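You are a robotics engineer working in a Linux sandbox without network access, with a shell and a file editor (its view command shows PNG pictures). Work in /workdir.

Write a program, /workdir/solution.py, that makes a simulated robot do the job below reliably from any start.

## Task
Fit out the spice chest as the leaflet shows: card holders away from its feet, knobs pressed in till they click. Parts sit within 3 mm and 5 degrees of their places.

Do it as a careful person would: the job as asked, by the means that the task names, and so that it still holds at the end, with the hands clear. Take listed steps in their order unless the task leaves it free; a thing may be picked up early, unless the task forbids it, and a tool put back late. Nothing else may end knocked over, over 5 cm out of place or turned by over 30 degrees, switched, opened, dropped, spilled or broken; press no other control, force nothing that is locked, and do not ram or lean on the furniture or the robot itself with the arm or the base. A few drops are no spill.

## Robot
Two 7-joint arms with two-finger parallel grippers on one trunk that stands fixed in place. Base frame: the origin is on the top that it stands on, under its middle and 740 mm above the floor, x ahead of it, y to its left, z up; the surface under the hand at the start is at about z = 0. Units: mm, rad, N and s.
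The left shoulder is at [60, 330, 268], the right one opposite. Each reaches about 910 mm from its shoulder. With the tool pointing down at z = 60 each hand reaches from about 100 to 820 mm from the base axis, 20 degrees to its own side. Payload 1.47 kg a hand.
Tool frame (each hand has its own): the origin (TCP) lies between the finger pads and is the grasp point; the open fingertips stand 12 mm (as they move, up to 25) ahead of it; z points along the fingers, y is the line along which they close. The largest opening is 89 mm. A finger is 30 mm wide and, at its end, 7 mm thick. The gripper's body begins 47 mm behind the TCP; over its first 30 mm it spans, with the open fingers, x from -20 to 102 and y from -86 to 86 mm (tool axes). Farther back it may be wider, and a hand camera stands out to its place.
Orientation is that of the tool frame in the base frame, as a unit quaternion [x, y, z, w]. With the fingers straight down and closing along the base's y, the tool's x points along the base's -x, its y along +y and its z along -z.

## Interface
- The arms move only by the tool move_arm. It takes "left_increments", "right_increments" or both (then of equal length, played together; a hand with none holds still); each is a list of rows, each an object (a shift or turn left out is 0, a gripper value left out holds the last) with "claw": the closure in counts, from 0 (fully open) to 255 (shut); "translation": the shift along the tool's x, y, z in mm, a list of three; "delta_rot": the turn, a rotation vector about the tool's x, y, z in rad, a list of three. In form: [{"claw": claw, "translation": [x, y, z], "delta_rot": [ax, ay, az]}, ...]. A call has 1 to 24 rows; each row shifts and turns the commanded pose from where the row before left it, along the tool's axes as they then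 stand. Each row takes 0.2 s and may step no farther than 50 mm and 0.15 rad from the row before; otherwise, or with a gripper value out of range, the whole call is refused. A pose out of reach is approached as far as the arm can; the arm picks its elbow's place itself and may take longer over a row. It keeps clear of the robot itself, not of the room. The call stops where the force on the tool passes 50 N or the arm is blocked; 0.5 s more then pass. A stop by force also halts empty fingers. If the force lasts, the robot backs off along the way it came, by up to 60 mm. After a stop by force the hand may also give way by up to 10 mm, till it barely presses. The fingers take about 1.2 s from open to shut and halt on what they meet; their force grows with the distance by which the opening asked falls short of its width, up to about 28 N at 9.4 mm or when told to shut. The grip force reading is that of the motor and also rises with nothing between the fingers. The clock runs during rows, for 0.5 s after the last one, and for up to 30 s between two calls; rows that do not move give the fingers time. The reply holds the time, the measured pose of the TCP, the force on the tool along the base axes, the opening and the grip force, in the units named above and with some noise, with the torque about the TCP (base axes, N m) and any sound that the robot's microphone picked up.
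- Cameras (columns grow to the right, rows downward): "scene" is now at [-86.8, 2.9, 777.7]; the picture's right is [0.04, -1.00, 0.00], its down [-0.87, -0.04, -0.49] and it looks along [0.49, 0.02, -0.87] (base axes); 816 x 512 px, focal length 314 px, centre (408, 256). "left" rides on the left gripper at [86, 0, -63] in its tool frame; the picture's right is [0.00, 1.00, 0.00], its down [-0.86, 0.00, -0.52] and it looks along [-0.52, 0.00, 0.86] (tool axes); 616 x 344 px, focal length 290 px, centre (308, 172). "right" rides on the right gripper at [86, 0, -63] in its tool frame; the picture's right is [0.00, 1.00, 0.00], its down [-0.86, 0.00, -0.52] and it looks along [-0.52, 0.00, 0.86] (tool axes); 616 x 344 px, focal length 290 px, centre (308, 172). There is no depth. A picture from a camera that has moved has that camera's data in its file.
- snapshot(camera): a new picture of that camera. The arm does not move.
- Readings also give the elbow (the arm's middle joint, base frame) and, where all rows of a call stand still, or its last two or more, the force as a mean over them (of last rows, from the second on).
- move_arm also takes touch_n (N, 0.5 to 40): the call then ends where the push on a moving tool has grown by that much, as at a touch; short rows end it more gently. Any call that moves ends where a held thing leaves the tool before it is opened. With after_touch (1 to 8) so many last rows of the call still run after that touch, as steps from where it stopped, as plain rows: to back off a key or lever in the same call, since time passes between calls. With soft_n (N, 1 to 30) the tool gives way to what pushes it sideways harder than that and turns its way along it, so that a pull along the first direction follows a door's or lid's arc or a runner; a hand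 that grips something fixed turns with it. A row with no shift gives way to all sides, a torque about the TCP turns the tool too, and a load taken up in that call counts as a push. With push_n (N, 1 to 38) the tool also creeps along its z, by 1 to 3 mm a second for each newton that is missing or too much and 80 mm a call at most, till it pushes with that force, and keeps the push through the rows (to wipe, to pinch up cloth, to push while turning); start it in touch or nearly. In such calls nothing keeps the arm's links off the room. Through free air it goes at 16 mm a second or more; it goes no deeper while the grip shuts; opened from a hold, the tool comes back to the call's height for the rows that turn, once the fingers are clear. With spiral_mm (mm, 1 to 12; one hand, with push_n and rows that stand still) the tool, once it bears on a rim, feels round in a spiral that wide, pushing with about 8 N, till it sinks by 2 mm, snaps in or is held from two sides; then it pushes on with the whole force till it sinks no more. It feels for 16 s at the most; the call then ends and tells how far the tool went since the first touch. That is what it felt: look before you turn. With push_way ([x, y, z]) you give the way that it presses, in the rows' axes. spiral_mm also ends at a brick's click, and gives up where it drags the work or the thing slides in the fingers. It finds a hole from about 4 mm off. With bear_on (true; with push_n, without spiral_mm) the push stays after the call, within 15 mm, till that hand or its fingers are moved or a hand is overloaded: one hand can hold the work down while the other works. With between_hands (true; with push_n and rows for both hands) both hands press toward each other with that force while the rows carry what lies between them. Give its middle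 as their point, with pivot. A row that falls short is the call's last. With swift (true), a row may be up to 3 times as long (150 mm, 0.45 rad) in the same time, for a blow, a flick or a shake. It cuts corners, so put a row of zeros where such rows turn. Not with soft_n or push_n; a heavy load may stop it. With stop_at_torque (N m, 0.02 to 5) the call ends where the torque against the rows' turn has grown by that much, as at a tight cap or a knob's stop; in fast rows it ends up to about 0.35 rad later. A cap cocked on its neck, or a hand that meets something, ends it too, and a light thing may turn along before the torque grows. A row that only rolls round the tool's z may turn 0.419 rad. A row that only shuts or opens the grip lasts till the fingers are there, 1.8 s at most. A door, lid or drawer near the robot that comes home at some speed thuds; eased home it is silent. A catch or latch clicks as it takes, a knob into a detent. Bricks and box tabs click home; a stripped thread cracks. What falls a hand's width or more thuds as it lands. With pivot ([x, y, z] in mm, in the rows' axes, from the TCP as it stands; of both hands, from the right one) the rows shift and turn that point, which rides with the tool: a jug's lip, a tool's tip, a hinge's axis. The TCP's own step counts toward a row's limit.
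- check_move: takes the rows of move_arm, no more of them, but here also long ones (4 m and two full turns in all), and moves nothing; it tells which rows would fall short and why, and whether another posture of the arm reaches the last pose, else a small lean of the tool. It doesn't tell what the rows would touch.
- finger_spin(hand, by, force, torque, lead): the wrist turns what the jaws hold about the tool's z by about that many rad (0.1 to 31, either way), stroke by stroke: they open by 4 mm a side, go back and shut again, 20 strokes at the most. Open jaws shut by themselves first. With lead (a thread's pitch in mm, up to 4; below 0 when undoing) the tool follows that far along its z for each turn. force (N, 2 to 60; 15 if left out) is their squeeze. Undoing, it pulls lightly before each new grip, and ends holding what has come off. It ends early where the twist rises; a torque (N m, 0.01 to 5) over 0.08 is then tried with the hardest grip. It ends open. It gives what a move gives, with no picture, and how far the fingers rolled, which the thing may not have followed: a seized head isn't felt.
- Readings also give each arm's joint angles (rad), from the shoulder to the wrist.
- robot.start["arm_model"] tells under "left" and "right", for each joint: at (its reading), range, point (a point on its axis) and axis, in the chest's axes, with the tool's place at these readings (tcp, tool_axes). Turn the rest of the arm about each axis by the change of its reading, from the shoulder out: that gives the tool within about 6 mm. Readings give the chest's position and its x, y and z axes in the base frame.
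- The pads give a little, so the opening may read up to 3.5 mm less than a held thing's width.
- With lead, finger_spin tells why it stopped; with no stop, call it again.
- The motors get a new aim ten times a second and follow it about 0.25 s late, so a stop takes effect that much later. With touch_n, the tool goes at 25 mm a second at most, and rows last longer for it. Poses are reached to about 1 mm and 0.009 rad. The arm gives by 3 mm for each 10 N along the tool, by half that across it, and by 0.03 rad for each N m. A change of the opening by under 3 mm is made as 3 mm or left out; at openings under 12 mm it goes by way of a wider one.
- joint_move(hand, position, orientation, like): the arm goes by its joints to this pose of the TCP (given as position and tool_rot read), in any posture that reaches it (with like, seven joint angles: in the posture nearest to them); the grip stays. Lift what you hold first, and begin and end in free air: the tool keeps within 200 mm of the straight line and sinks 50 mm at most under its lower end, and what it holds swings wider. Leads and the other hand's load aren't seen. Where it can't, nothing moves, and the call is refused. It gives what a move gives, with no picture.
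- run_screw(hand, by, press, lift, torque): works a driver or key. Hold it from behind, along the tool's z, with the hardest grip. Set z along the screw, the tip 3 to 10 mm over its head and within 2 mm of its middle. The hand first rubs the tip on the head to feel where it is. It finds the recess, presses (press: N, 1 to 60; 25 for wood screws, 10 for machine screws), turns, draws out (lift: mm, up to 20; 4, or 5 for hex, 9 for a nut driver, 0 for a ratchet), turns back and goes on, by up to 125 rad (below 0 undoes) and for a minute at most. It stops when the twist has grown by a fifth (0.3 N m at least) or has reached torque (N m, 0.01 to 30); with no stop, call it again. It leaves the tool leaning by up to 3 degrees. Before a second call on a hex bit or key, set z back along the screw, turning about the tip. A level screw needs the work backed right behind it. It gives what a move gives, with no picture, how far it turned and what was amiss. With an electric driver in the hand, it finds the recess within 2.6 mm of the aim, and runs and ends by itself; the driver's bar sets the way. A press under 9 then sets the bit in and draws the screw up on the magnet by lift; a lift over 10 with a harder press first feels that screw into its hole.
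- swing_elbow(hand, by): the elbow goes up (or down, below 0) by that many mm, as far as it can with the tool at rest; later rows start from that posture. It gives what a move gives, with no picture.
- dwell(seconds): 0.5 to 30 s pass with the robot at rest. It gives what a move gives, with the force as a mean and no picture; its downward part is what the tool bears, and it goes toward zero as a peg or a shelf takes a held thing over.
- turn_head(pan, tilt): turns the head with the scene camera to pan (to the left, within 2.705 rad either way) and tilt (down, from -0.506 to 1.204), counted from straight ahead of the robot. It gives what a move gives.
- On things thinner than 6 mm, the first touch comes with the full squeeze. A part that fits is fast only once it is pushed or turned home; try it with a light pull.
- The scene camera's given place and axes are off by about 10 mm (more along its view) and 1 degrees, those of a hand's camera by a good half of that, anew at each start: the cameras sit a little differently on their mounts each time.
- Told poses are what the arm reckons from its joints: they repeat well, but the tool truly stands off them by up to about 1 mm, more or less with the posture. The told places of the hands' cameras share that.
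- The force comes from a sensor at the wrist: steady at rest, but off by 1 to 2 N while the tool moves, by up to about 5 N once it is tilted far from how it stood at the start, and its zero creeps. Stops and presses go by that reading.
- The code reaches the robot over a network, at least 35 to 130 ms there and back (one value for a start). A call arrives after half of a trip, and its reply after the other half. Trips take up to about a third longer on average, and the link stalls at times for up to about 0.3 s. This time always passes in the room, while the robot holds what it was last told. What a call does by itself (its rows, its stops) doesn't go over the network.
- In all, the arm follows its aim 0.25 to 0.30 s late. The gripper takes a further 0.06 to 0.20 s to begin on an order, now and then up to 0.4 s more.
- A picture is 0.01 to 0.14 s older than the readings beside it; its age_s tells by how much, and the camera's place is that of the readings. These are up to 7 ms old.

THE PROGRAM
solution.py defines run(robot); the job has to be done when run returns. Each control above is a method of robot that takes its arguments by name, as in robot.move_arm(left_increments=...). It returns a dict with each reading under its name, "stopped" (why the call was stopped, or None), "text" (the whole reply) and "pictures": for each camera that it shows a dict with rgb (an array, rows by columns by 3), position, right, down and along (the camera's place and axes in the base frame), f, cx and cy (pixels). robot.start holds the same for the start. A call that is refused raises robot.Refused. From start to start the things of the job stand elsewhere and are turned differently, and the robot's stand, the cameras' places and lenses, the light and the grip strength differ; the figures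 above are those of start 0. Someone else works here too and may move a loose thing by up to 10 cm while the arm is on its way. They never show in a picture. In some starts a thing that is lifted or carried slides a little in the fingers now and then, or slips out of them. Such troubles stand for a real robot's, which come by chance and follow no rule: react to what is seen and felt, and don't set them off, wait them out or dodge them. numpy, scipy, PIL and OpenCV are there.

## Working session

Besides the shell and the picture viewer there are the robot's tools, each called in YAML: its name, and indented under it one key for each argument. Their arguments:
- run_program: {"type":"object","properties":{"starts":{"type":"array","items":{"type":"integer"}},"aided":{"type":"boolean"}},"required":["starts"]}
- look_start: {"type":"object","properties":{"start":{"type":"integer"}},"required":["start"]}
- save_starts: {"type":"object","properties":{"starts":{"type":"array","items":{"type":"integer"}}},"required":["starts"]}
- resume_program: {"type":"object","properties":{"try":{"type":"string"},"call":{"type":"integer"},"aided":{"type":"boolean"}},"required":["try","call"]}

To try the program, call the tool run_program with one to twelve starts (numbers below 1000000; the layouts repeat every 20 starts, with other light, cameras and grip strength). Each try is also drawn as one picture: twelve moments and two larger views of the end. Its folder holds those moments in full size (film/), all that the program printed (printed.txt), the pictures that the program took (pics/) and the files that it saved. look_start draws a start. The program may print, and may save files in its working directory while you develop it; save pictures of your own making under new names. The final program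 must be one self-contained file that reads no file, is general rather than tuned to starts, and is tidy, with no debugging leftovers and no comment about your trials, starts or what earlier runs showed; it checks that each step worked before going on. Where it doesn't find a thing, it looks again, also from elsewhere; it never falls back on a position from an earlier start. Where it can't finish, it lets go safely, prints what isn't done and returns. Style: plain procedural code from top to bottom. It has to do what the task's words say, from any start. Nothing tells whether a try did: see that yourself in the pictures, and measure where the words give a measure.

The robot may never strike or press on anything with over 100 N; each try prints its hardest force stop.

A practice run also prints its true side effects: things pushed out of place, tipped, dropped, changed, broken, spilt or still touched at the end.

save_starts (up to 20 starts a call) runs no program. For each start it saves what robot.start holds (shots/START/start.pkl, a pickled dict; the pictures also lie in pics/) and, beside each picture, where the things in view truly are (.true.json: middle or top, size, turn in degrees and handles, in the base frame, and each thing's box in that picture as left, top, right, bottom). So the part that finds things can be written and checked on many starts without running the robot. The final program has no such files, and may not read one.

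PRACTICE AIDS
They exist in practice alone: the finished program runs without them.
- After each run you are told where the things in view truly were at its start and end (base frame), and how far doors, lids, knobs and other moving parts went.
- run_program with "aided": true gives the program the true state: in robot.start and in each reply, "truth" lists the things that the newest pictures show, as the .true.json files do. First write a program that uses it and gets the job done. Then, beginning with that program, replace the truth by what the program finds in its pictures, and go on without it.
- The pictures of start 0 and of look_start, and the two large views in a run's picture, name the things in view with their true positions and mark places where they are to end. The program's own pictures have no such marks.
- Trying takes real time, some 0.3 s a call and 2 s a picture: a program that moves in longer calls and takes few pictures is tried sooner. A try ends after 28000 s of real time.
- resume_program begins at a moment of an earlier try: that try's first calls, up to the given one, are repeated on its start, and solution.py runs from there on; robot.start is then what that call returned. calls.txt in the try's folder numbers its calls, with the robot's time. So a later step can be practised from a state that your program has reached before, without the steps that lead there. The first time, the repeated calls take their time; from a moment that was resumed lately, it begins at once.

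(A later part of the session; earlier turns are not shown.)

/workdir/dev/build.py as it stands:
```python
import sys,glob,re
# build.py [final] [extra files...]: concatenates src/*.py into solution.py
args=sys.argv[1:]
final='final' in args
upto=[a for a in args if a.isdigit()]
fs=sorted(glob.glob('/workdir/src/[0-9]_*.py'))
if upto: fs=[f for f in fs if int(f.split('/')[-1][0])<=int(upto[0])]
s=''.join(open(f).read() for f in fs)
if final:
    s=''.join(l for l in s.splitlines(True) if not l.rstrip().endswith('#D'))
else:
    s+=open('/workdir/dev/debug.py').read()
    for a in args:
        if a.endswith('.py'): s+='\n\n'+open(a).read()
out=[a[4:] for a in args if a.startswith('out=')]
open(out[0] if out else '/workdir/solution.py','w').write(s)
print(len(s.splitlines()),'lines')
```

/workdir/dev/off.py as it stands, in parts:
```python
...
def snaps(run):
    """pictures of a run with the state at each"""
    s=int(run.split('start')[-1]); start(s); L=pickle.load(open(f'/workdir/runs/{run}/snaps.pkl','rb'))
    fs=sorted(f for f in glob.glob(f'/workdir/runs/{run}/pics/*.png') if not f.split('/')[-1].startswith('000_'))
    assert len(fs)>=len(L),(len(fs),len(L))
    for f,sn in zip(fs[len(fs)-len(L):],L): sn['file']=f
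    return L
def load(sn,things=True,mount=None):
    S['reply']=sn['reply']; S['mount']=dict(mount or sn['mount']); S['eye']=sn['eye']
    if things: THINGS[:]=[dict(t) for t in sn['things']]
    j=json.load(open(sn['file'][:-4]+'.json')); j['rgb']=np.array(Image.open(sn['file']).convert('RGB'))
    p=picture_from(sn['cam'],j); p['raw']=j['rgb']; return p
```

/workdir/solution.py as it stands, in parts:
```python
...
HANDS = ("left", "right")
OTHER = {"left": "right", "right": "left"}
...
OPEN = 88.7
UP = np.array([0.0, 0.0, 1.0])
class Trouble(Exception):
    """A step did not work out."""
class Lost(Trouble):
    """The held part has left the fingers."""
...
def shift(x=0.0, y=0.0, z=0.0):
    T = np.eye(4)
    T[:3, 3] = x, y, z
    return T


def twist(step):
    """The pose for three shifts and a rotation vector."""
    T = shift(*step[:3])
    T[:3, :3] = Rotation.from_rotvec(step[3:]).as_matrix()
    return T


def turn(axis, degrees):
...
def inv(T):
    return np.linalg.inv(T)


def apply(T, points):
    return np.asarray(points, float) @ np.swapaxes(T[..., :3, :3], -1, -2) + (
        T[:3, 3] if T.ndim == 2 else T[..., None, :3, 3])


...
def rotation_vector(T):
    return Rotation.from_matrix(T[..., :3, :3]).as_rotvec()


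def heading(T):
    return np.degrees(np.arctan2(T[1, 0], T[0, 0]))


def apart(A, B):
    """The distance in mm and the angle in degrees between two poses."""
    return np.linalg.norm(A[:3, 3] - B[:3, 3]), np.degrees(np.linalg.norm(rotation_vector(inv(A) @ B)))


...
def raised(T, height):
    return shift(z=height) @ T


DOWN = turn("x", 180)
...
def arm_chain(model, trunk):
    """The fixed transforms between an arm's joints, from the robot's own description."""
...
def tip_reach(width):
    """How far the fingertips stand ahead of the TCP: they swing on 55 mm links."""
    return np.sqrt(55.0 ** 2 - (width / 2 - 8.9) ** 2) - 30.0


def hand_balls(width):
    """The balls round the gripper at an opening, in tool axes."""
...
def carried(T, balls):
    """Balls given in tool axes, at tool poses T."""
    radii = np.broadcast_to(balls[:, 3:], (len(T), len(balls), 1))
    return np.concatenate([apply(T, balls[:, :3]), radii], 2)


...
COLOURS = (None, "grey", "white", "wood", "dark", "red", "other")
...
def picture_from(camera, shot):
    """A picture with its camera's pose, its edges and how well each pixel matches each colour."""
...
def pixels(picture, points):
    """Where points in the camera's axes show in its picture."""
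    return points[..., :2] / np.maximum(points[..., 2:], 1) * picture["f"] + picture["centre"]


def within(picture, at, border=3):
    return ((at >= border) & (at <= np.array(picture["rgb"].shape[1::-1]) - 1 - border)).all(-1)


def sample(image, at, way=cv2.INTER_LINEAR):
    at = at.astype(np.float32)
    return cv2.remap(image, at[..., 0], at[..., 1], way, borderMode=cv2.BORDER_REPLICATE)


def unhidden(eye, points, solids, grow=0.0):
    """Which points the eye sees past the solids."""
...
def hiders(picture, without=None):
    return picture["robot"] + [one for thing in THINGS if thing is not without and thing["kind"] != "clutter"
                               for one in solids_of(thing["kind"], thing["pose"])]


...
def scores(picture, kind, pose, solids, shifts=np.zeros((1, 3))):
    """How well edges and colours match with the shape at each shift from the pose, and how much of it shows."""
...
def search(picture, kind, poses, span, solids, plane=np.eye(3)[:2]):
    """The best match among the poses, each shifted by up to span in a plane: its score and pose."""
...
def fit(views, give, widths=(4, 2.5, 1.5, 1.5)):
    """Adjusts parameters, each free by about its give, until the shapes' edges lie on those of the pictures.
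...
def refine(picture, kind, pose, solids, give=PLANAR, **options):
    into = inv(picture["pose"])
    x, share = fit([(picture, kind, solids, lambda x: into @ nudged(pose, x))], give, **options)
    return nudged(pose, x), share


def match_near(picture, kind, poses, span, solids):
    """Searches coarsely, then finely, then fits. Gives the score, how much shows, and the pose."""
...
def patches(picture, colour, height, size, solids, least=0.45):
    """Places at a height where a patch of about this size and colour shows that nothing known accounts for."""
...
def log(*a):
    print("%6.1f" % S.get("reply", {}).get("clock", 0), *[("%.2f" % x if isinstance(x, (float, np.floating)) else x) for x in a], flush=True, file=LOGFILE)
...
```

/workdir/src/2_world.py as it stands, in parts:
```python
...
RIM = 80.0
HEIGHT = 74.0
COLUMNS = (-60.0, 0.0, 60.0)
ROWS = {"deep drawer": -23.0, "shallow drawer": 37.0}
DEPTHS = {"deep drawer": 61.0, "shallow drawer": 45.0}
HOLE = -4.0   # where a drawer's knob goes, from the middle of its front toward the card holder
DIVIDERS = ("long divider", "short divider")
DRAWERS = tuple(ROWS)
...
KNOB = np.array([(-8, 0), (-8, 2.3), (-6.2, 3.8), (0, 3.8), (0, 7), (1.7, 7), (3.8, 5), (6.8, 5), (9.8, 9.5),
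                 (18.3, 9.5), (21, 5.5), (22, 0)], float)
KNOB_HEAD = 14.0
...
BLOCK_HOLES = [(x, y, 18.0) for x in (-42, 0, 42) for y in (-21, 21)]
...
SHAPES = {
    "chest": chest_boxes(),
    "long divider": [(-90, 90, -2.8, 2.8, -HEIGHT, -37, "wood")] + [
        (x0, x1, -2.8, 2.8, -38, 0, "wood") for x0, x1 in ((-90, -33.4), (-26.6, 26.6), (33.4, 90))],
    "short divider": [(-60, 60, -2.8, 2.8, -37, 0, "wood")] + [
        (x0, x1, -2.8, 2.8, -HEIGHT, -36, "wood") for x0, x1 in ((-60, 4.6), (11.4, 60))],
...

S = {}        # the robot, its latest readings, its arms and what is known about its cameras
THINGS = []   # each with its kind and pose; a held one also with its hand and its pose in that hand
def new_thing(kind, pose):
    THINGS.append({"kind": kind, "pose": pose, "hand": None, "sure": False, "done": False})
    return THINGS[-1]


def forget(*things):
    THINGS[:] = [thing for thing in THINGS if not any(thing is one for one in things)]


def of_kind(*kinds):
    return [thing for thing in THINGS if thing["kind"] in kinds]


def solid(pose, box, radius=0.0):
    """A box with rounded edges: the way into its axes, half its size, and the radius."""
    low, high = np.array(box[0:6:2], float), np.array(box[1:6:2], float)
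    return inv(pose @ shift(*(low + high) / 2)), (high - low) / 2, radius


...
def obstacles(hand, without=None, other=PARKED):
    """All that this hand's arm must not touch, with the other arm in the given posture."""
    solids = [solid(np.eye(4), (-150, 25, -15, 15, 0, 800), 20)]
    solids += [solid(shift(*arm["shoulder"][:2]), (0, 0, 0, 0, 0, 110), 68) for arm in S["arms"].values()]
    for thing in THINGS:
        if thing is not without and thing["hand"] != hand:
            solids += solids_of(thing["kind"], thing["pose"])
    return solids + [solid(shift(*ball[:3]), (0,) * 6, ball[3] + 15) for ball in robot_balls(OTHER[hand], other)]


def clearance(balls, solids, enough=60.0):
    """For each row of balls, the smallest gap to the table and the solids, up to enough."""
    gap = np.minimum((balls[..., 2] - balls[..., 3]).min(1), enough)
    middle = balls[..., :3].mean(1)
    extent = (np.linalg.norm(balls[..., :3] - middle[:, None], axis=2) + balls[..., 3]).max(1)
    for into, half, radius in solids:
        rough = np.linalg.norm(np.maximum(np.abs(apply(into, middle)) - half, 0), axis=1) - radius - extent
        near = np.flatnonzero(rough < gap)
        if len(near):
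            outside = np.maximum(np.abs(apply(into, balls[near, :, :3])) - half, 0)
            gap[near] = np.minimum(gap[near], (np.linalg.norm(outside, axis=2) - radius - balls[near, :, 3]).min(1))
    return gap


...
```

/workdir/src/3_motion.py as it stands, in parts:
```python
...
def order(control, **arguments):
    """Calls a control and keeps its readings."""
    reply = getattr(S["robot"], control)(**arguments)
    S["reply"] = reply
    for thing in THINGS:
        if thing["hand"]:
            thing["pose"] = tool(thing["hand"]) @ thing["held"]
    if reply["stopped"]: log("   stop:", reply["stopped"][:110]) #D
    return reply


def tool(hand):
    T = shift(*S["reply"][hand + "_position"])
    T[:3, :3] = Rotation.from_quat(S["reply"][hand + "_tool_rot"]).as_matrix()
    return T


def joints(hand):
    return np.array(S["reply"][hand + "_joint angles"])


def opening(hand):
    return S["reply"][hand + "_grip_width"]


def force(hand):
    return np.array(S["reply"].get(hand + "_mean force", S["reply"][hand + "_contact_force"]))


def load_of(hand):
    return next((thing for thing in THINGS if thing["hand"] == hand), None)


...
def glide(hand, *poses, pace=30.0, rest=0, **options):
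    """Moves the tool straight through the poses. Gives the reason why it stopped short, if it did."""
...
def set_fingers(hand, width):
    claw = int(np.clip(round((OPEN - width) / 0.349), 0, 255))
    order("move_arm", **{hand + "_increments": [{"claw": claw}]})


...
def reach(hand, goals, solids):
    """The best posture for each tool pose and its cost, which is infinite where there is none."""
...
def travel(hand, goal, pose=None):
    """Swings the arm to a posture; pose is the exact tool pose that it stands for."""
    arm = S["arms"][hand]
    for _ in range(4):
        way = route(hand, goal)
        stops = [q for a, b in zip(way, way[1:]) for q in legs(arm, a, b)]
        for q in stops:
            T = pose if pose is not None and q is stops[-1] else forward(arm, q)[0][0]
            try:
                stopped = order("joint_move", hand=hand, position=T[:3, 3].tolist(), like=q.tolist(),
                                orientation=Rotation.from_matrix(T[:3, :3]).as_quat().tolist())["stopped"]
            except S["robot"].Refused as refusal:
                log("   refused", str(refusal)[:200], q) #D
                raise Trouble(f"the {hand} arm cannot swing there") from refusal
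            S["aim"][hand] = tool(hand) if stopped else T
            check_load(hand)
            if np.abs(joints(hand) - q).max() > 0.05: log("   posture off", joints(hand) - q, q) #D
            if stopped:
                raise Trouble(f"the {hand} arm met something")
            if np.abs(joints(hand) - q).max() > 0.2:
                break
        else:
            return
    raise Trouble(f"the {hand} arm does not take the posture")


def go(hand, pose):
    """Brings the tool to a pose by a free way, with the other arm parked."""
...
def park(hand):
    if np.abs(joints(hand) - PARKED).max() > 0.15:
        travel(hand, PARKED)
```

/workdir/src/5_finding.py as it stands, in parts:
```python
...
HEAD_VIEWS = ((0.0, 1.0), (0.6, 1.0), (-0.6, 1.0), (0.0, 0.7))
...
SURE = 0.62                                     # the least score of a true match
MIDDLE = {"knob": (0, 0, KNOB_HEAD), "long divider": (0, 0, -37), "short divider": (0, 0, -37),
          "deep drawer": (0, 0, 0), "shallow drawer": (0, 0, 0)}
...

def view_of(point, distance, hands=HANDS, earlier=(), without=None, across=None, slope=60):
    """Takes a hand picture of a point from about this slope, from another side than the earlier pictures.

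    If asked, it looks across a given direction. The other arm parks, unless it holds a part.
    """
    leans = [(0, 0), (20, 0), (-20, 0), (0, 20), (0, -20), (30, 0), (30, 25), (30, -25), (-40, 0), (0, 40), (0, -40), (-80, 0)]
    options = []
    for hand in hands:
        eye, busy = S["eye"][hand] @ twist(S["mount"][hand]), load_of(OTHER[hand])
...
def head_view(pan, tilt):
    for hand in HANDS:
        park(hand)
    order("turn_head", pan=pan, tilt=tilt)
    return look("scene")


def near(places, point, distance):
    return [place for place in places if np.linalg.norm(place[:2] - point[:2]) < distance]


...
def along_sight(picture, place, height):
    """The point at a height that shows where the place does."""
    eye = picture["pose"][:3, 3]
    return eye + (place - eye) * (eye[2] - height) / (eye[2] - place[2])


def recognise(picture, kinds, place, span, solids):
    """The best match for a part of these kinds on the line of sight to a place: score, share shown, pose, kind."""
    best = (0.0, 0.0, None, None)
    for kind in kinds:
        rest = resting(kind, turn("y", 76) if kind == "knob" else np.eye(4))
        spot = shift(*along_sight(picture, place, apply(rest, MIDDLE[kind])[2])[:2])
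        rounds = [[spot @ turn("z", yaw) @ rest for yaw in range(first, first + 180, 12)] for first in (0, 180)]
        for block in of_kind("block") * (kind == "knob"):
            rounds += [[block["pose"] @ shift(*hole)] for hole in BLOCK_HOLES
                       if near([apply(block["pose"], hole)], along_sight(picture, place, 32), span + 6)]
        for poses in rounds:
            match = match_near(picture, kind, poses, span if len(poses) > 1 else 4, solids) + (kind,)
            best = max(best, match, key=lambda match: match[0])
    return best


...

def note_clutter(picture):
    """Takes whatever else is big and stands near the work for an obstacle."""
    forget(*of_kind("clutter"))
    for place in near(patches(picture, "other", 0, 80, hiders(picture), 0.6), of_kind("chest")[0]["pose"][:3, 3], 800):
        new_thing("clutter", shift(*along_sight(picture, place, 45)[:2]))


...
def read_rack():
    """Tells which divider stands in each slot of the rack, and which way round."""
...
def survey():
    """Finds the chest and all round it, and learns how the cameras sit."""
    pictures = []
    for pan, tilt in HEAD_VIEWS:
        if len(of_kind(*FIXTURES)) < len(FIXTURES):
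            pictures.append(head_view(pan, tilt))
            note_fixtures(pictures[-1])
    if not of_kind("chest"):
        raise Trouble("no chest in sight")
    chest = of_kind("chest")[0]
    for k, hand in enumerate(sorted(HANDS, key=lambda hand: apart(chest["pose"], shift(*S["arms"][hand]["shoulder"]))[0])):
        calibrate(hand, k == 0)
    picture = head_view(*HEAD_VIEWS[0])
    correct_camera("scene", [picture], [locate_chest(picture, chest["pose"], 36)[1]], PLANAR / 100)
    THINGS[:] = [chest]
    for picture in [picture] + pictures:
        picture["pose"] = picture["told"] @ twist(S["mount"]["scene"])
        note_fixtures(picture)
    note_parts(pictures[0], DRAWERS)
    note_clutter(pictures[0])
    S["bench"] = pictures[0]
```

```bash
cd /workdir
python3 - <<'E'
import re
p='/workdir/src/2_world.py'; s=open(p).read()
s=s.replace('''    solids = [solid(np.eye(4), (-150, 25, -15, 15, 0, 800), 20)]
''','''    solids = [solid(np.eye(4), (-3000, 3000, -3000, 3000, -500, 0)), solid(np.eye(4), (-150, 25, -15, 15, 0, 800), 20)]
''')
s=s.replace('''    """All that this hand's arm must not touch, with the other arm in the given posture."""''','''    """All that this hand's arm must not touch, the bench first, with the other arm in the given posture."""''')
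s=s.replace('''    """For each row of balls, the smallest gap to the table and the solids, up to enough."""
    gap = np.minimum((balls[..., 2] - balls[..., 3]).min(1), enough)
''','''    """For each row of balls, the smallest gap to the solids, up to enough."""
    gap = np.full(len(balls), float(enough))
''')
s=s.replace('''S = {}        #''','''COUNTS = {"long divider": 1, "short divider": 2, "deep drawer": 3, "shallow drawer": 3, "knob": 6}
MIDDLE = {kind: (0, 0, KNOB_HEAD if kind == "knob" else -HEIGHT / 2) for kind in COUNTS}
# The ways in which a part may lie, the handiest first.
RESTS = {kind: [np.eye(4), turn("x", 90), turn("x", -90), turn("y", 90), turn("y", -90), turn("x", 180)] for kind in COUNTS}
RESTS["knob"] = [turn("y", 76), turn("y", 180)]

S = {}        #''')
s=s.replace('''def solid(pose, box''','''def loose(*kinds):
    return [thing for thing in of_kind(*kinds) if not thing["done"]]


def middle_of(thing):
    return apply(thing["pose"], MIDDLE[thing["kind"]])


def lowest(kind, pose):
    """The height of a part's lowest point."""
    if kind == "knob":
        return (pose[2, 3] + KNOB[:, 0] * pose[2, 2] - KNOB[:, 1] * np.hypot(*pose[2, :2])).min()
    return min(apply(pose, list(itertools.product(box[0:2], box[2:4], box[4:6])))[:, 2].min() for box in SHAPES[kind])


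def resting(kind, tipped):
    """The pose of a part that lies so tipped on the bench, with its middle over the origin."""
    pose = tipped @ inv(shift(*MIDDLE[kind]))
    return raised(pose, -lowest(kind, pose))


def solid(pose, box''')
open(p,'w').write(s)

p='/workdir/src/3_motion.py'; s=open(p).read()
s=s.replace('''    S["reply"] = reply
    for thing''','''    S["reply"] = reply
    S["clicks"] += any(word in str(reply.get("heard")) for word in ("snap", "click"))
    for thing''')
open(p,'w').write(s)

p='/workdir/src/5_finding.py'; s=open(p).read()
a=s.index('MIDDLE = {'); b=s.index('def view_of')
s=s[:a]+'\n\n'+s[b:]
a=s.index('def recognise'); b=s.index('def note_clutter')
s=s[:a]+'''def floors(picture, place, height):
    """The heights of the tops on which a thing of this height may lie, on the line of sight to a place."""
    found = [0.0]
    for kind, top in (("chest", RIM), ("block", 18.0), ("rack", 6.0)):
        for thing in of_kind(kind):
            x, y, _ = apply(inv(thing["pose"]), along_sight(picture, place, top + height))
            left, right, front, back = SHAPES[kind][0][:4]
            found += [top] * bool(left < x < right and front < y < back)
    return found


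def recognise(picture, kinds, place, span, solids, rests=slice(1)):
    """The best match for a part of these kinds with its middle in line with a place: score, share shown, pose, kind."""
    best = (0.0, 0.0, None, None)
    for kind in kinds:
        rounds = []
        for rest in [resting(kind, tipped) for tipped in RESTS[kind][rests]]:
            height = apply(rest, MIDDLE[kind])[2]
            for floor, first in itertools.product(floors(picture, place, height), (0, 180)):
                spot = shift(*along_sight(picture, place, floor + height)[:2], floor)
                rounds.append([spot @ turn("z", yaw) @ rest for yaw in range(first, first + 180, 12)])
        for block in of_kind("block") * (kind == "knob"):
            rounds += [[block["pose"] @ shift(*hole)] for hole in BLOCK_HOLES
                       if near([apply(block["pose"], hole)], along_sight(picture, place, 32), span + 6)]
        for poses in rounds:
            match = match_near(picture, kind, poses, span if len(poses) > 1 else 4, solids) + (kind,)
            best = max(best, match, key=lambda match: match[0])
    return best


def note_parts(picture, kinds, around=None):
    """Adds the parts of these kinds that the picture shows and that are not known yet.

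    Without a place to look round, it looks only for parts that lie in the usual way.
    """
    solids, chest = hiders(picture), of_kind("chest")[0]["pose"][:3, 3]
    if "knob" in kinds:
        places, span = list(patches(picture, "dark", 10, 18, solids, 0.35)), 6
        places += [apply(block["pose"], hole) + KNOB_HEAD * UP for block in of_kind("block") for hole in BLOCK_HOLES]
        if around is not None:
            places += near(patches(picture, "dark", RIM + 10, 18, solids), chest, 110)
    elif around is None:
        places, span = patches(picture, "red", 70, 45, solids, 0.35) - 33 * UP, 14
    else:
        places, span = patches(picture, "other", 25, 60, solids, 0.4), 24
    places = [place for place in near(places, chest, 620) if (clearance_of(place, obstacles("left")[1:4]) > 40)]
    if around is not None:
        places = sorted(places, key=lambda place: np.linalg.norm(place - around))[:12 if "knob" in kinds else 4]
    for place in places[:20]:
        solids = hiders(picture)
        if unhidden(picture["pose"][:3, 3], place[None], solids)[0]:
            score, shown, pose, kind = recognise(picture, kinds, place, span, solids, slice(1 if around is None else None))
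            log("   part?", kind, score, shown, place, None if pose is None else (pose[:3, 3], pose[2, :3])) #D
            if score > SURE - 0.05:
                new_thing(kind, pose)["score"] = score


def clearance_of(point, solids):
    return clearance(np.r_[point, 0][None, None], solids, 200)[0]


'''+s[b:]
s=s.replace('''    note_parts(pictures[0], DRAWERS)
    note_clutter(pictures[0])
    S["bench"] = pictures[0]
''','''

def glance(kinds):
    """Brings the list of the loose parts up to date from a picture of the whole bench."""
    S["bench"] = picture = head_view(*HEAD_VIEWS[0])
    for thing in loose(*DRAWERS, "knob"):
        solids = hiders(picture, thing)
        score, shown, _ = match_near(picture, thing["kind"], [thing["pose"]], 4, solids)
        if score < SURE - 0.05 and shown > 0.7:
            log("   gone", thing["kind"], score, shown, thing["pose"][:3, 3]) #D
            forget(thing)
    for group in (DRAWERS, ("knob",)):
        if len(of_kind(*group)) < sum(COUNTS[kind] for kind in group) and (group == DRAWERS or group == kinds):
            note_parts(picture, group)
    note_clutter(picture)


def inspect(thing):
    """Takes a close look at a loose part and corrects what is known of it. Tells whether it is there."""
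    kinds = DRAWERS if thing["kind"] in DRAWERS else (thing["kind"],)
    pictures, best = [], (0.0, 0.0, None, None)
    while best[0] < 0.75 and len(pictures) < 2:
        try:
            pictures.append(view_of(middle_of(thing), 150 if "knob" in kinds else 210, HANDS, pictures, thing))
        except Lost:
            raise
        except Trouble:
            break
        for rests in (slice(1), slice(1, None)):
            if best[0] < 0.8:
                best = max(best, recognise(pictures[-1], kinds, middle_of(thing), 20, hiders(pictures[-1], thing), rests),
                           key=lambda match: match[0])
        log("inspect", thing["kind"], "->", best[3], best[0], best[1], *([] if best[2] is None else [best[2][:3, 3], best[2][2, :3], round(heading(best[2]))])) #D
    if best[0] > SURE:
        thing.update(kind=best[3], pose=best[2], sure=True)
    else:
        forget(thing)
    return best[0] > SURE


def searching_views(around):
    """Pictures of the bench, first with the head, then with the hands, beginning where the head cannot see."""
    chest = of_kind("chest")[0]["pose"][:3, 3]
    spots = np.array(list(itertools.product(range(0, 950, 25), range(-600, 601, 25), [10.0])))
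    room = clearance(np.c_[spots, np.zeros(len(spots))][:, None], obstacles("left")[1:])
    spots = spots[(room > 12) & (np.linalg.norm(spots - chest, axis=1) < 600)]
    for board in of_kind("back board"):
        spots = spots[apply(inv(board["pose"]), spots)[:, 1] < 0]

    def shown(picture):
        return (within(picture, pixels(picture, apply(inv(picture["pose"]), spots)), 25)
                & unhidden(picture["pose"][:3, 3], spots, hiders(picture), 8.0))

    picture = head_view(*HEAD_VIEWS[0])
    spots = spots[np.argsort(np.linalg.norm(spots - around, axis=1) + 250 * shown(picture))]
    yield picture
    for _ in range(16):
        if len(spots):
            try:
                picture = view_of(spots[0], 280, slope=70)
            except Trouble:
                spots = spots[np.linalg.norm(spots - spots[0], axis=1) > 80]
                continue
            far = np.linalg.norm(spots - picture["pose"][:3, 3], axis=1) > 450
            spots = spots[(far | ~shown(picture)) & (np.linalg.norm(spots - spots[0], axis=1) > 30)]
            yield picture


def find(kind):
    """A loose part of this kind, seen from close by. Searches the bench if none is known."""
    kinds = DRAWERS if kind in DRAWERS else (kind,)
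    around = S.get("last seen", of_kind("chest")[0]["pose"][:3, 3])
    views = searching_views(around)
    while True:
        for thing in sorted(loose(*kinds), key=lambda thing: (thing["kind"] != kind, thing["fails"], -thing["score"])):
            if (thing["sure"] or inspect(thing)) and thing["kind"] == kind:
                return thing
        picture = next(views, None)
        if picture is None:
            raise Trouble(f"no {kind} is to be found")
        note_parts(picture, kinds, around)
''')
open(p,'w').write(s)
p='/workdir/src/2_world.py'; s=open(p).read()
s=s.replace('"sure": False, "done": False}','"score": 1.0, "sure": False, "fails": 0, "done": False}')
open(p,'w').write(s)
E
cat > src/6_handling.py <<'E'


# ---------------------------------------------------------------- choosing a grip

CARRY = 115.0   # how high the foot of a carried part goes


def grip(frame, tilt, width, inset, aside=0.0, flaw=0.0, final=False):
    """A way to hold a part. The fingers close along the frame's y and come down its z, leaning by tilt.

    The frame's origin lies inset behind the fingertips and aside from their middle. A positive tilt lowers the
    camera's side of the hand. Only a final grip can bring the part into the chest.
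    """
    pose = frame @ turn("y", tilt) @ DOWN @ shift(-aside, 0, inset - tip_reach(width))
    return {"pose": pose, "width": width, "open": min(width + 16, OPEN), "flaw": flaw, "final": final}


def low_grip(frame, lean, width, depth, **details):
    """A grip on a small part on the bench, with the fingers' lowest corner depth under the frame's origin."""
    inset = depth * np.interp(abs(lean), (0, 15, 30), (1, 0.65, 0.46))
    from_edge = (depth - inset * np.cos(np.radians(lean))) / np.sin(np.radians(abs(lean))) if lean else 16
    return grip(frame, lean, width, inset, np.sign(lean) * max(16 - from_edge, 0), **details)


@functools.cache
def grips_of(kind):
    grips = []
    if kind in DIVIDERS:
        for x, spin, tilt in itertools.product((0, -25, 25), (0, 180), (0, 15, -15, 30, -30)):
            grips.append(grip(shift(x, 0, -12) @ turn("z", spin), tilt, 6.0, 12, flaw=abs(x) / 10 + abs(tilt) / 20, final=True))
    elif kind in DRAWERS:
        for spin, tilt in itertools.product((0, 90, 180, 270), range(-165, 181, 15)):
            width, length = (53.0, DEPTHS[kind]) if spin % 180 else (DEPTHS[kind], 53.0)
            if abs(tilt) <= 45:
                grips.append(grip(turn("z", spin) @ shift(z=-9), tilt, width, 9, flaw=abs(tilt) / 20,
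                                  final=spin % 180 != 0 and abs(tilt) < 20))
            if tilt % 90:
                corner = shift(np.sign(tilt) * (length / 2 - 11), 0, -11 if abs(tilt) < 90 else 11 - HEIGHT)
                grips.append(grip(turn("z", spin) @ corner, tilt, width, 9, flaw=1.5 + abs(abs(tilt) % 90 - 45) / 15))
    else:
        head, level = shift(z=KNOB_HEAD + 2), turn("y", -76)
        for spin, lean in itertools.product((0, 180), (0, 15, -15, 30, -30, 38, -38, 45, -45, 53, -53)):
            grips.append(low_grip(head @ level @ turn("z", spin), lean, 19.0, 8.8, flaw=abs(lean) / 60, final=spin > 0 and lean < -35))
        for spin, lean in itertools.product((90, 270), (0, 15, -15, 30, -30, 45, -45)):
            grips.append(low_grip(shift(1.6, 0, 6.5) @ level @ turn("z", spin), lean, 30.0, 5.8, flaw=2 + abs(lean) / 30))
        for spin, tilt in itertools.product(range(0, 360, 30), (0, 20, -20)):
            grips.append(grip(head @ turn("z", spin), tilt, 19.0, 9 - abs(tilt) / 8, flaw=abs(tilt) / 20, final=tilt >= 0))
        for spin in range(0, 360, 45):
            grips.append(low_grip(shift(z=KNOB_HEAD) @ turn("y", 180) @ turn("z", spin), 45, 19.0, 6.8, flaw=3))
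    return grips


def hold_costs(hand, tools, widths, solids, rise):
    """What it costs to have the hand, so far open, at each pose and straight above it; infinite where it cannot be."""
    costs = np.where(tools[:, 2, 2] < -0.45, 0.0, np.inf)
    for width, height in itertools.product(set(widths), (3.0, rise / 2, rise)):
        some = np.flatnonzero((widths == width) & np.isfinite(costs))
        if len(some):
            gap = clearance(carried(raised(tools[some], height), hand_balls(width)), solids)
            costs[some] += np.where(gap < 2.5, np.inf, 2 * (height > 3) * np.maximum(1 - gap / 25, 0) ** 2)
    for height in (0.0, rise):
        some = np.flatnonzero(np.isfinite(costs))
        if len(some):
            costs[some] += reach(hand, raised(tools[some], height), solids)[1] / 2
    return costs


def shortfall(kind, goal, held):
    """How far above its goal in the chest a part must be let go, so that the fingers stay off the rest."""
    if kind == "long divider":
        return 0.0
    width = {"short divider": 6.0, "knob": 19.0}.get(kind, 53.0)
    corners = [(x, y, tip_reach(width)) for x in (-15, 15) for y in (-width / 2, width / 2)]
    return max(RIM + 1.2 - apply(goal @ inv(held), corners)[:, 2].min(), 0.0)


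def grip_costs(hand, thing, poses, grips, in_chest=False):
    """The cost of holding a part at each of the poses (rows) with each of the grips (columns)."""
    if not grips:
        return np.zeros((len(poses), 0))
    tools = np.array([raised(pose @ one["pose"], shortfall(thing["kind"], pose, inv(one["pose"])) if in_chest else 0)
                      for pose in poses for one in grips])
    widths = np.array([one["open"] for one in grips] * len(poses))
    rise = max(CARRY - lowest(thing["kind"], poses[0]), 50)
    return hold_costs(hand, tools, widths, obstacles(hand, thing), rise).reshape(len(poses), -1)


def free_spots(thing):
    """Places on the bare bench with room round them, the handiest first."""
    picture = S["bench"]
    spots = np.array(list(itertools.product(range(200, 701, 50), range(-450, 451, 50), [10.0])))
    round_about = spots[:, None] + np.array(list(itertools.product((-50, 0, 50), (-50, 0, 50), [-10])))
    at = pixels(picture, apply(inv(picture["pose"]), round_about))
    bare = (sample(np.ascontiguousarray(picture["colours"][..., COLOURS.index("grey")]), at) * within(picture, at)).mean(1)
    room = clearance(np.c_[spots, np.zeros(len(spots))][:, None], obstacles("left", thing)[1:], 150)
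    chosen = []
    for k in np.argsort(np.linalg.norm(spots[:, :2] - [400, 0], axis=1) - 2 * room):
        if bare[k] > 0.8 and room[k] > 75 and not near(chosen, spots[k], 90):
            chosen.append(spots[k] * [1, 1, 0])
    return chosen


def cheapest(options):
    return min(options, key=lambda option: option[0], default=(np.inf,))


def moves(thing, takes, poses, in_chest, onward=0.0):
    """For each way to take a part, the best of the poses to bring it to: cost, hand, grip, pose, in the chest or not."""
    options = []
    for hand, ways in takes.items():
        puts = grip_costs(hand, thing, poses, [one for _, one in ways], in_chest) + np.reshape(onward, (-1, 1))
        options += [(cost + puts[:, k].min(), hand, one, poses[puts[:, k].argmin()], in_chest) for k, (cost, one) in enumerate(ways)]
    return options


def plan(thing, goals):
    """Chooses a hand, a grip and where the part goes next: to a goal, or first to a better place on the bench."""
    kind, takes = thing["kind"], {}
    grips = grips_of(kind)
    for hand in HANDS:
        costs = grip_costs(hand, thing, [thing["pose"]], grips)[0] + [one["flaw"] for one in grips]
        takes[hand] = [(costs[k], grips[k]) for k in np.argsort(costs) if np.isfinite(costs[k])]
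    best = cheapest(moves(thing, {hand: [way for way in ways if way[1]["final"]][:8] for hand, ways in takes.items()}, goals, True))
    if best[0] > 6 and kind not in DIVIDERS:
        finals = [one for one in grips if one["final"] and (RESTS[kind][0] @ one["pose"])[2, 2] < -0.45]
        ends = {hand: grip_costs(hand, thing, goals, finals, True).min(0) + [one["flaw"] for one in finals] for hand in HANDS}
        for number, tipped in enumerate(RESTS[kind][:-1]):
            rest = resting(kind, tipped)
            able = {hand: [way for way in ways if (rest @ way[1]["pose"])[2, 2] < -0.45][:8] for hand, ways in takes.items()}
            for k, spot in enumerate(free_spots(thing)[:8] if any(able.values()) and best[0] > 6 + 14 * number else []):
                poses = [shift(*spot) @ turn("z", yaw) @ rest for yaw in range(0, 360, 30)]
                onward = 15.0 if number else 3 + np.min([(grip_costs(hand, thing, poses, finals) + ends[hand]).min(1) for hand in HANDS], 0)
                best = cheapest([best] + moves(thing, able, poses, False, onward))
                if np.isfinite(best[0]) and k >= 1:
                    break
    if not np.isfinite(best[0]):
        raise Trouble(f"no way to handle the {kind} where it lies")
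    S["plan cost"] = best[0] #D
    return best[1:]


# ---------------------------------------------------------------- taking and placing parts

def take(thing, hand, grip):
    """Picks a part up, after a last look at it from just above."""
    kind, planned = thing["kind"], thing["pose"]
    rise = max(CARRY - lowest(kind, planned), 50)
    go(hand, raised(planned @ grip["pose"], rise))
    set_fingers(hand, grip["open"])
    glide(hand, raised(planned @ grip["pose"], 50))
    picture = look(hand)
    solids = hiders(picture, thing)
    score, shown, pose = match_near(picture, kind, [planned], 10, solids)
    pose = refine(picture, kind, pose, solids, [3, 3, 0.5, 1e-5, 1e-5, 0.05])[0]
    log("   before grip", kind, score, shown, pose[:3, 3] - planned[:3, 3], apart(pose, planned)[1]) #D
    thing["sure"] = False
    if score < SURE - 0.1 or apart(pose, planned)[0] > 8 or apart(pose, planned)[1] > 12:
        raise Trouble(f"the {kind} is no longer where it was")
    goal = pose @ grip["pose"]
    stopped = glide(hand, raised(goal, 35)) or glide(hand, raised(goal, 4), pace=5, touch_n=5)
    if not stopped and kind == "knob" and abs(pose[2, 2]) < 0.5:
        touched = glide(hand, raised(goal, -5), pace=1.01, touch_n=2.5)
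        log("   table at", tool(hand)[2, 3] - goal[2, 3], force(hand)) #D
        goal = raised(goal, tool(hand)[2, 3] - goal[2, 3] + 1.6 if touched else -3)
    if not stopped:
        glide(hand, goal)
        set_fingers(hand, 0)
        log("   gripped", opening(hand), force(hand)) #D
    if stopped or not -4 < opening(hand) - grip["width"] < 2:
        set_fingers(hand, grip["open"])
        raise Trouble(f"the fingers did not get hold of the {kind}")
    thing.update(hand=hand, held=inv(grip["pose"]), grip=grip)
    glide(hand, raised(goal, rise))


def measure_held(pictures, thing):
    """Finds how a part sits between the fingers, where it may have slid or swung. The first picture leads."""
    kind, hand = thing["kind"], tool(thing["hand"])
    solids = [hiders(picture, thing) for picture in pictures]
    pads = hand @ shift(*apply(thing["held"], MIDDLE[kind]) if kind == "knob" else (0, 0, tip_reach(opening(thing["hand"])) - 9))
    best = (0.0, 0.0, thing["held"])
    for span, swings in ((0, [0]), (6, range(-6, 7, 2)), (20, range(-30, 31, 3))):
        if best[1] < 0.78:
            guesses = [pads @ turn("y", angle) @ inv(pads) @ hand @ thing["held"] for angle in swings]
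            start = inv(pads) @ search(pictures[0], kind, guesses, span, solids[0], hand[:3, [0, 2]].T)[1]
            x, share = fit([(picture, kind, screens, lambda x, into=inv(picture["pose"]) @ pads: into @ twist(x) @ start)
                            for picture, screens in zip(pictures, solids)], np.array([2, 0.4, 1.5, 0.004, 0.04, 0.004]))
            pose = pads @ twist(x) @ start
            best = max(best, (scores(pictures[0], kind, pose, solids[0])[0][0], share, inv(hand) @ pose),
                       key=lambda match: match[0] + match[1])
    change = inv(inv(hand) @ pads) @ best[2] @ inv(inv(thing["grip"]["pose"])) @ inv(hand) @ pads #D
    log("   held", kind, best[0], best[1], change[:3, 3], np.degrees(rotation_vector(change))) #D
    thing["held"] = best[2]
    thing["pose"] = hand @ thing["held"]


def chest_in(picture):
    """The chest's pose as this picture shows it, which is what counts for the arm that took it."""
    chest = of_kind("chest")[0]
    solids = hiders(picture, chest)
    best = (0.0, chest["pose"])
    for span in (0, 5):
        if best[0] < 0.75:
            guess = search(picture, "chest", [chest["pose"]], span, solids)[1]
            best = max(best, refine(picture, "chest", guess, solids, np.array([2, 2, 1, 0.003, 0.003, 0.004]))[::-1],
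                       key=lambda match: match[0])
    log("   chest", best[0], (inv(chest["pose"]) @ best[1])[:3, 3], np.degrees(rotation_vector(inv(chest["pose"]) @ best[1]))) #D
    return best[1]


def sight(thing, place):
    """Measures the held part against the chest. Gives the pose of the part's place as seen from here.

    A divider shows only its edge to the hand that holds it, so the other hand looks at its face.
    """
    hand = thing["hand"]
    pictures = [look(hand)]
    chest = chest_in(pictures[0])
    if thing["kind"] in DIVIDERS:
        side = view_of(middle_of(thing) - 25 * UP, 290, [OTHER[hand]], without=thing, across=thing["pose"][:3, 0], slope=35)
        side["pose"] = chest @ inv(chest_in(side)) @ side["pose"]
        pictures.insert(0, side)
        park(OTHER[hand])
    measure_held(pictures, thing)
    return chest @ place


def feel_in(hand, seat, spacing):
    """Lowers the tool to its seat. Where the part catches, lifts it a little and tries beside. Tells if it got there."""
    for k in range(10):
        aim = shift(*spacing * k ** 0.5 * np.array([np.cos(2.4 * k), np.sin(2.4 * k)])) @ seat
        height = S["aim"][hand][2, 3] - seat[2, 3]
        if k:
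            glide(hand, raised(S["aim"][hand], 3.5), raised(aim, height + 3.5), raised(aim, height + 1.5))
        caught = glide(hand, raised(aim, max(height - 7, -1)), pace=1.01, touch_n=2.5)
        if not caught and height > 6:
            caught = glide(hand, raised(aim, -1), pace=3, touch_n=6)
        log("   peck", k, "at", tool(hand)[2, 3] - seat[2, 3], force(hand), bool(caught)) #D
        if tool(hand)[2, 3] < seat[2, 3] + 1.2:
            return True
    return False


def let_go(thing, pose, rise):
    hand = thing["hand"]
    thing.update(hand=None, pose=pose)
    set_fingers(hand, opening(hand) + 10)
    glide(hand, raised(S["aim"][hand], rise))


def put_down(thing, pose):
    """Sets a held part on the bench."""
    hand = thing["hand"]
    go(hand, raised(pose @ inv(thing["held"]), CARRY))
    if thing["kind"] != "knob":
        measure_held([look(hand)], thing)
    goal = pose @ inv(thing["held"])
    glide(hand, raised(goal, 40))
    if not glide(hand, raised(goal, 12), pace=5, touch_n=5):
        glide(hand, raised(goal, -5), pace=1.01, touch_n=2)
    log("   put down at", tool(hand)[2, 3] - goal[2, 3]) #D
    let_go(thing, pose, CARRY)


def put_in(thing, goal):
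    """Carries a held part over its place in the chest, feels it in and lets go."""
    hand, kind, chest = thing["hand"], thing["kind"], of_kind("chest")[0]["pose"]
    place, length = inv(chest) @ goal, RIM - lowest(kind, goal)
    go(hand, raised(goal @ inv(thing["held"]), length + 35))
    for spacing in (0.33, 0.45, 0.6):
        glide(hand, raised(goal @ inv(thing["held"]), length + 22))
        goal = sight(thing, place)
        seat = raised(goal @ inv(thing["held"]), shortfall(kind, goal, thing["held"]))
        leeway = shift(*1.1 * (kind in DRAWERS) * goal[:3, 1])
        glide(hand, leeway @ raised(goal @ inv(thing["held"]), length + 4))
        if feel_in(hand, leeway @ seat, spacing * (2.5 if kind == "knob" else 1)):
            if kind in DRAWERS:
                glide(hand, inv(leeway) @ S["aim"][hand])
            log("   seated", force(hand), opening(hand), "short", shortfall(kind, goal, thing["held"])) #D
            return let_go(thing, chest @ place, 55)
    raise Trouble(f"the {kind} does not go in")


def press_home(thing):
    """Presses a part in the chest with the shut fingertips: a knob till it clicks, any other till it is flush."""
    kind, options = thing["kind"], []
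    above = shift(*thing["pose"][:3, 3]) @ shift(z=tip_reach(0) + (KNOB[-1, 0] if kind == "knob" else 0))
    tools = np.array([above @ turn("z", yaw) @ DOWN for yaw in range(0, 360, 30)])
    for hand in HANDS:
        q, costs = reach(hand, raised(tools, 55), obstacles(hand))
        costs += hold_costs(hand, tools, np.zeros(len(tools)), obstacles(hand, thing), 55) + 0.5 * np.abs(q - joints(hand)).max(1)
        options += zip(costs, [hand] * len(tools), tools)
    clicks = S["clicks"]
    for _, hand, top in sorted(options, key=lambda option: option[0])[:4]:
        go(hand, raised(top, 55))
        set_fingers(hand, 0)
        picture = look(hand)
        score, shown, pose = match_near(picture, kind, [raised(thing["pose"], 1)], 4, hiders(picture, thing))
        log("   in place?", kind, score, shown, pose[:3, 3] - thing["pose"][:3, 3]) #D
        if kind == "knob" and score < SURE - 0.1:
            raise Lost("the knob does not stand in its hole")
        zero = force(hand)
        glide(hand, raised(top, 12 if kind == "knob" else 36))
        touched = glide(hand, raised(top, -4), pace=1.5 if kind == "knob" else 3, touch_n=3)
        log("   touch", tool(hand)[2, 3] - top[2, 3], bool(touched)) #D
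        for _ in range(24 * bool(touched)):
            push, proud = force(hand) - zero, tool(hand)[2, 3] - top[2, 3]
            if S["clicks"] > clicks or push[2] > (34 if kind == "knob" else 20 if proud > 1.2 else 6):
                break
            glide(hand, shift(*0.35 * push[:2], -2.5) @ S["aim"][hand])
            log("   press", (tool(hand) - top)[:3, 3], force(hand) - zero) #D
        proud = tool(hand)[2, 3] - top[2, 3]
        glide(hand, raised(S["aim"][hand], top[2, 3] + 55 - S["aim"][hand][2, 3]))
        set_fingers(hand, OPEN)
        if not touched:
            raise Lost(f"the {kind} is not in its place")
        if S["clicks"] > clicks or (kind != "knob" and proud < 2.2):
            return
    raise Trouble(f"the {kind} does not go home")
E
cat > src/7_job.py <<'E'


# ---------------------------------------------------------------- the job

# The leaflet's steps: each part with its place in the chest, and the turns about the upright that make no difference.
STEPS = ([("long divider", shift(0, 11, RIM), (0, 180))]
         + [("short divider", shift(x, 3, RIM), (90,)) for x in (-30, 30)]
         + [(kind, shift(x, ROWS[kind], RIM), (0,)) for kind in DRAWERS for x in COLUMNS]
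         + [("knob", shift(x, ROWS[kind] + HOLE, RIM), range(0, 360, 30)) for x in sorted(COLUMNS, key=abs) for kind in DRAWERS])


def wake(robot):
    THINGS.clear()
    S.clear()
    S.update(robot=robot, reply=robot.start, clicks=0, mount={camera: np.zeros(6) for camera in HANDS + ("scene",)})
    trunk = shift(*robot.start["chest position"])
    trunk[:3, :3] = Rotation.from_matrix(np.transpose(robot.start["chest axes"])).as_matrix()
    S["arms"] = {hand: arm_chain(robot.start["arm_model"][hand], trunk) for hand in HANDS}
    S["aim"] = {hand: tool(hand) for hand in HANDS}
    S["eye"] = {hand: inv(tool(hand)) @ picture_from(hand, robot.start["pictures"][hand])["told"] for hand in HANDS}


def clear_hands():
    """Sets down whatever is held, and lifts the open hands away from the work."""
    for hand in HANDS:
        thing = load_of(hand)
        foot = lowest(thing["kind"], thing["pose"]) if thing else tool(hand)[2, 3] - 40
        with contextlib.suppress(Lost):
            if foot < CARRY:
                glide(hand, raised(tool(hand), CARRY - foot))
            if thing:
                poses = [shift(*spot) @ turn("z", yaw) @ resting(thing["kind"], tipped) for spot in free_spots(thing)[:4]
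                         for yaw in range(0, 360, 30) for tipped in RESTS[thing["kind"]][:1]]
                put_down(thing, cheapest(moves(thing, {hand: [(0.0, thing["grip"])]}, poses, False))[3])
        if opening(hand) < OPEN - 3:
            set_fingers(hand, OPEN)


def fit_part(kind, place, spins):
    """Gets one part into its place, and begins again where something goes amiss."""
    goals = [of_kind("chest")[0]["pose"] @ place @ turn("z", spin) for spin in spins]
    for _ in range(12):
        glance((kind,))
        thing = find(kind)
        try:
            hand, how, pose, in_chest = plan(thing, goals)
            log("PLAN", kind, hand, in_chest, S["plan cost"], thing["pose"][:3, 3], "->", pose[:3, 3], "lean", round(np.degrees(np.arccos(-(thing["pose"] @ how["pose"])[2, 2].clip(-1, 1)))), "width", how["width"]) #D
            take(thing, hand, how)
            if in_chest:
                put_in(thing, pose)
                press_home(thing)
                thing["done"] = True
                log("DONE", kind) #D
                return
            put_down(thing, pose)
            clear_hands()
        except Trouble as trouble:
            print(f"Trying again: {trouble}.")
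            log("TROUBLE", trouble) #D
            thing["fails"] += 1
            S["last seen"] = middle_of(thing)
            if isinstance(trouble, Lost):
                forget(thing)
            clear_hands()
    raise Trouble(f"the {kind} did not get into its place")


def run(robot):
    wake(robot)
    steps = list(STEPS)
    try:
        survey()
        read_rack()
        while steps:
            fit_part(*steps[0])
            steps.pop(0)
        print("The chest is fitted out.")
    except Trouble as trouble:
        print(f"Stopped, because {trouble}. Not fitted: {', '.join(step[0] for step in steps)}.")
        log("STOPPED", trouble) #D
    with contextlib.suppress(Trouble):
        clear_hands()
        for hand in HANDS:
            park(hand)
E
cat > dev/x2.py <<'E'
import pickle
_look=look; SNAPS=[]
def look(camera):
    p=_look(camera)
    SNAPS.append({'cam':camera,'reply':{k:v for k,v in S['reply'].items() if k not in('pictures','text','truth','arm_model')},'things':[dict(t) for t in THINGS],'mount':dict(S['mount']),'eye':S['eye'],'arms':S['arms']})
    pickle.dump(SNAPS,open('snaps.pkl','wb'))
    return p
def again(robot,run,k=-1):
    sn=pickle.load(open(f'/workdir/runs/{run}/snaps.pkl','rb'))[k]; s=int(run.split('start')[-1])
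    st=pickle.load(open(f'/workdir/shots/{s%20}/start.pkl','rb'))
    S.update(robot=robot,clicks=0,mount=sn['mount'],eye=sn['eye'],arms=sn.get('arms') or {h:arm_chain(st['arm_model'][h],shift(z=268)) for h in HANDS})
    THINGS[:]=[{'score':1.,'fails':0,**t} for t in sn['things']]; order('dwell',seconds=0.5); S['aim']={h:tool(h) for h in HANDS}
_order=order
def order(control,**a):
    r=_order(control,**a)
    if r.get('heard'): log('   HEARD',r['heard'])
    return r
E
sed -i 's/if reply\["stopped"\]: log("   stop:", reply\["stopped"\]\[:110\]) #D/if reply["stopped"] and "as was asked" not in reply["stopped"]: log("   STOP:", reply["stopped"][:130]) #D/; s/if np.abs(joints(hand) - q).max() > 0.05: log/if np.abs(joints(hand) - q).max() > 0.2: log/' src/3_motion.py
cat > dev/x4.py <<'E'
def run(robot):
    again(robot,'017_start0')
    for st in STEPS[9:]: fit_part(*st)
    clear_hands(); head_view(0,1)
E
python3 dev/build.py dev/x2.py dev/x4.py; python3 -m pyflakes solution.py 2>&1 | head
```

```text
1631 lines
python3.13: No module named pyflakes
```

resume_program:
  try: "017_start0"
  call: 287

```text
start 0: the program crashed; ended at 890 s after 294 calls; force stops 0; side effects: none; picture: runs/021_start0/film.png
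truly, at the start (base frame, mm): long divider middle [714.0, 297.0, 43.0], turned -135.0 degrees; short divider middle [622.0, 389.0, 43.0], turned -135.0 degrees; short divider middle [668.0, 343.0, 43.0], turned -135.0 degrees; deep drawer middle [295.0, 290.0, 37.0], turned -136.0 degrees; deep drawer middle [195.0, 184.0, 37.0], turned -120.0 degrees; deep drawer middle [129.0, 52.0, 37.0], turned -106.0 degrees; shallow drawer middle [310.0, -199.0, 37.0], turned -149.0 degrees; shallow drawer middle [294.0, 68.0, 37.0], turned 0.0 degrees; shallow drawer middle [433.0, -13.0, 37.0], turned 65.0 degrees; turned knob middle [541.0, 90.0, 8.0], turned 148.0 degrees; turned knob middle [356.0, -253.0, 8.0], turned -22.0 degrees; turned knob middle [180.0, -125.0, 8.0], turned 42.0 degrees; turned knob middle [465.0, 59.0, 8.0], turned 165.0 degrees; turned knob middle [423.0, -172.0, 8.0], turned -123.0 degrees; turned knob middle [380.0, 33.0, 8.0], turned 55.0 degrees; spice chest middle [451.0, 185.0, 42.0], turned -135.0 degrees
truly, at the end (base frame, mm): long divider middle [458.0, 178.0, 42.0], turned -135.0 degrees; short divider middle [474.0, 205.0, 42.0], turned -45.0 degrees; short divider middle [432.0, 163.0, 42.0], turned -45.0 degrees; deep drawer middle [477.0, 244.0, 42.0], turned -135.0 degrees; deep drawer middle [392.0, 160.0, 42.0], turned -135.0 degrees; deep drawer middle [435.0, 203.0, 42.0], turned -135.0 degrees; shallow drawer middle [434.0, 118.0, 42.0], turned -135.0 degrees; shallow drawer middle [520.0, 202.0, 42.0], turned -135.0 degrees; shallow drawer middle [477.0, 160.0, 42.0], turned -135.0 degrees; turned knob middle [390.0, 163.0, 86.0], turned 60.0 degrees; turned knob middle [432.0, 206.0, 86.0], turned 180.0 degrees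; turned knob middle [474.0, 162.0, 86.0], turned 30.0 degrees; turned knob middle [465.0, 59.0, 8.0], turned 165.0 degrees; turned knob middle [517.0, 205.0, 86.0], turned 60.0 degrees; turned knob middle [474.0, 247.0, 86.0], turned 62.0 degrees
Trying again: no way to handle the knob where it lies.
Trying again: no way to handle the knob where it lies.
Trying again: no way to handle the knob where it lies.
Trying again: no way to handle the knob where it lies.
Trying again: no way to handle the knob where it lies.
Trying again: no way to handle the knob where it lies.
Trying again: no way to handle the knob where it lies.
Trying again: no way to handle the knob where it lies.
Trying again: no way to handle the knob where it lies.
Trying again: no way to handle the knob where it lies.
Trying again: no way to handle the knob where it lies.
Trying again: no way to handle the knob where it lies.
Traceback (most recent call last):
  File "solution.py", line 1630, in run
    for st in STEPS[9:]: fit_part(*st)
                         ~~~~~~~~^^^^^
  File "solution.py", line 1567, in fit_part
    raise Trouble(f"the {kind} did not get into its place")
<run_path>.Trouble: the knob did not get into its place
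```

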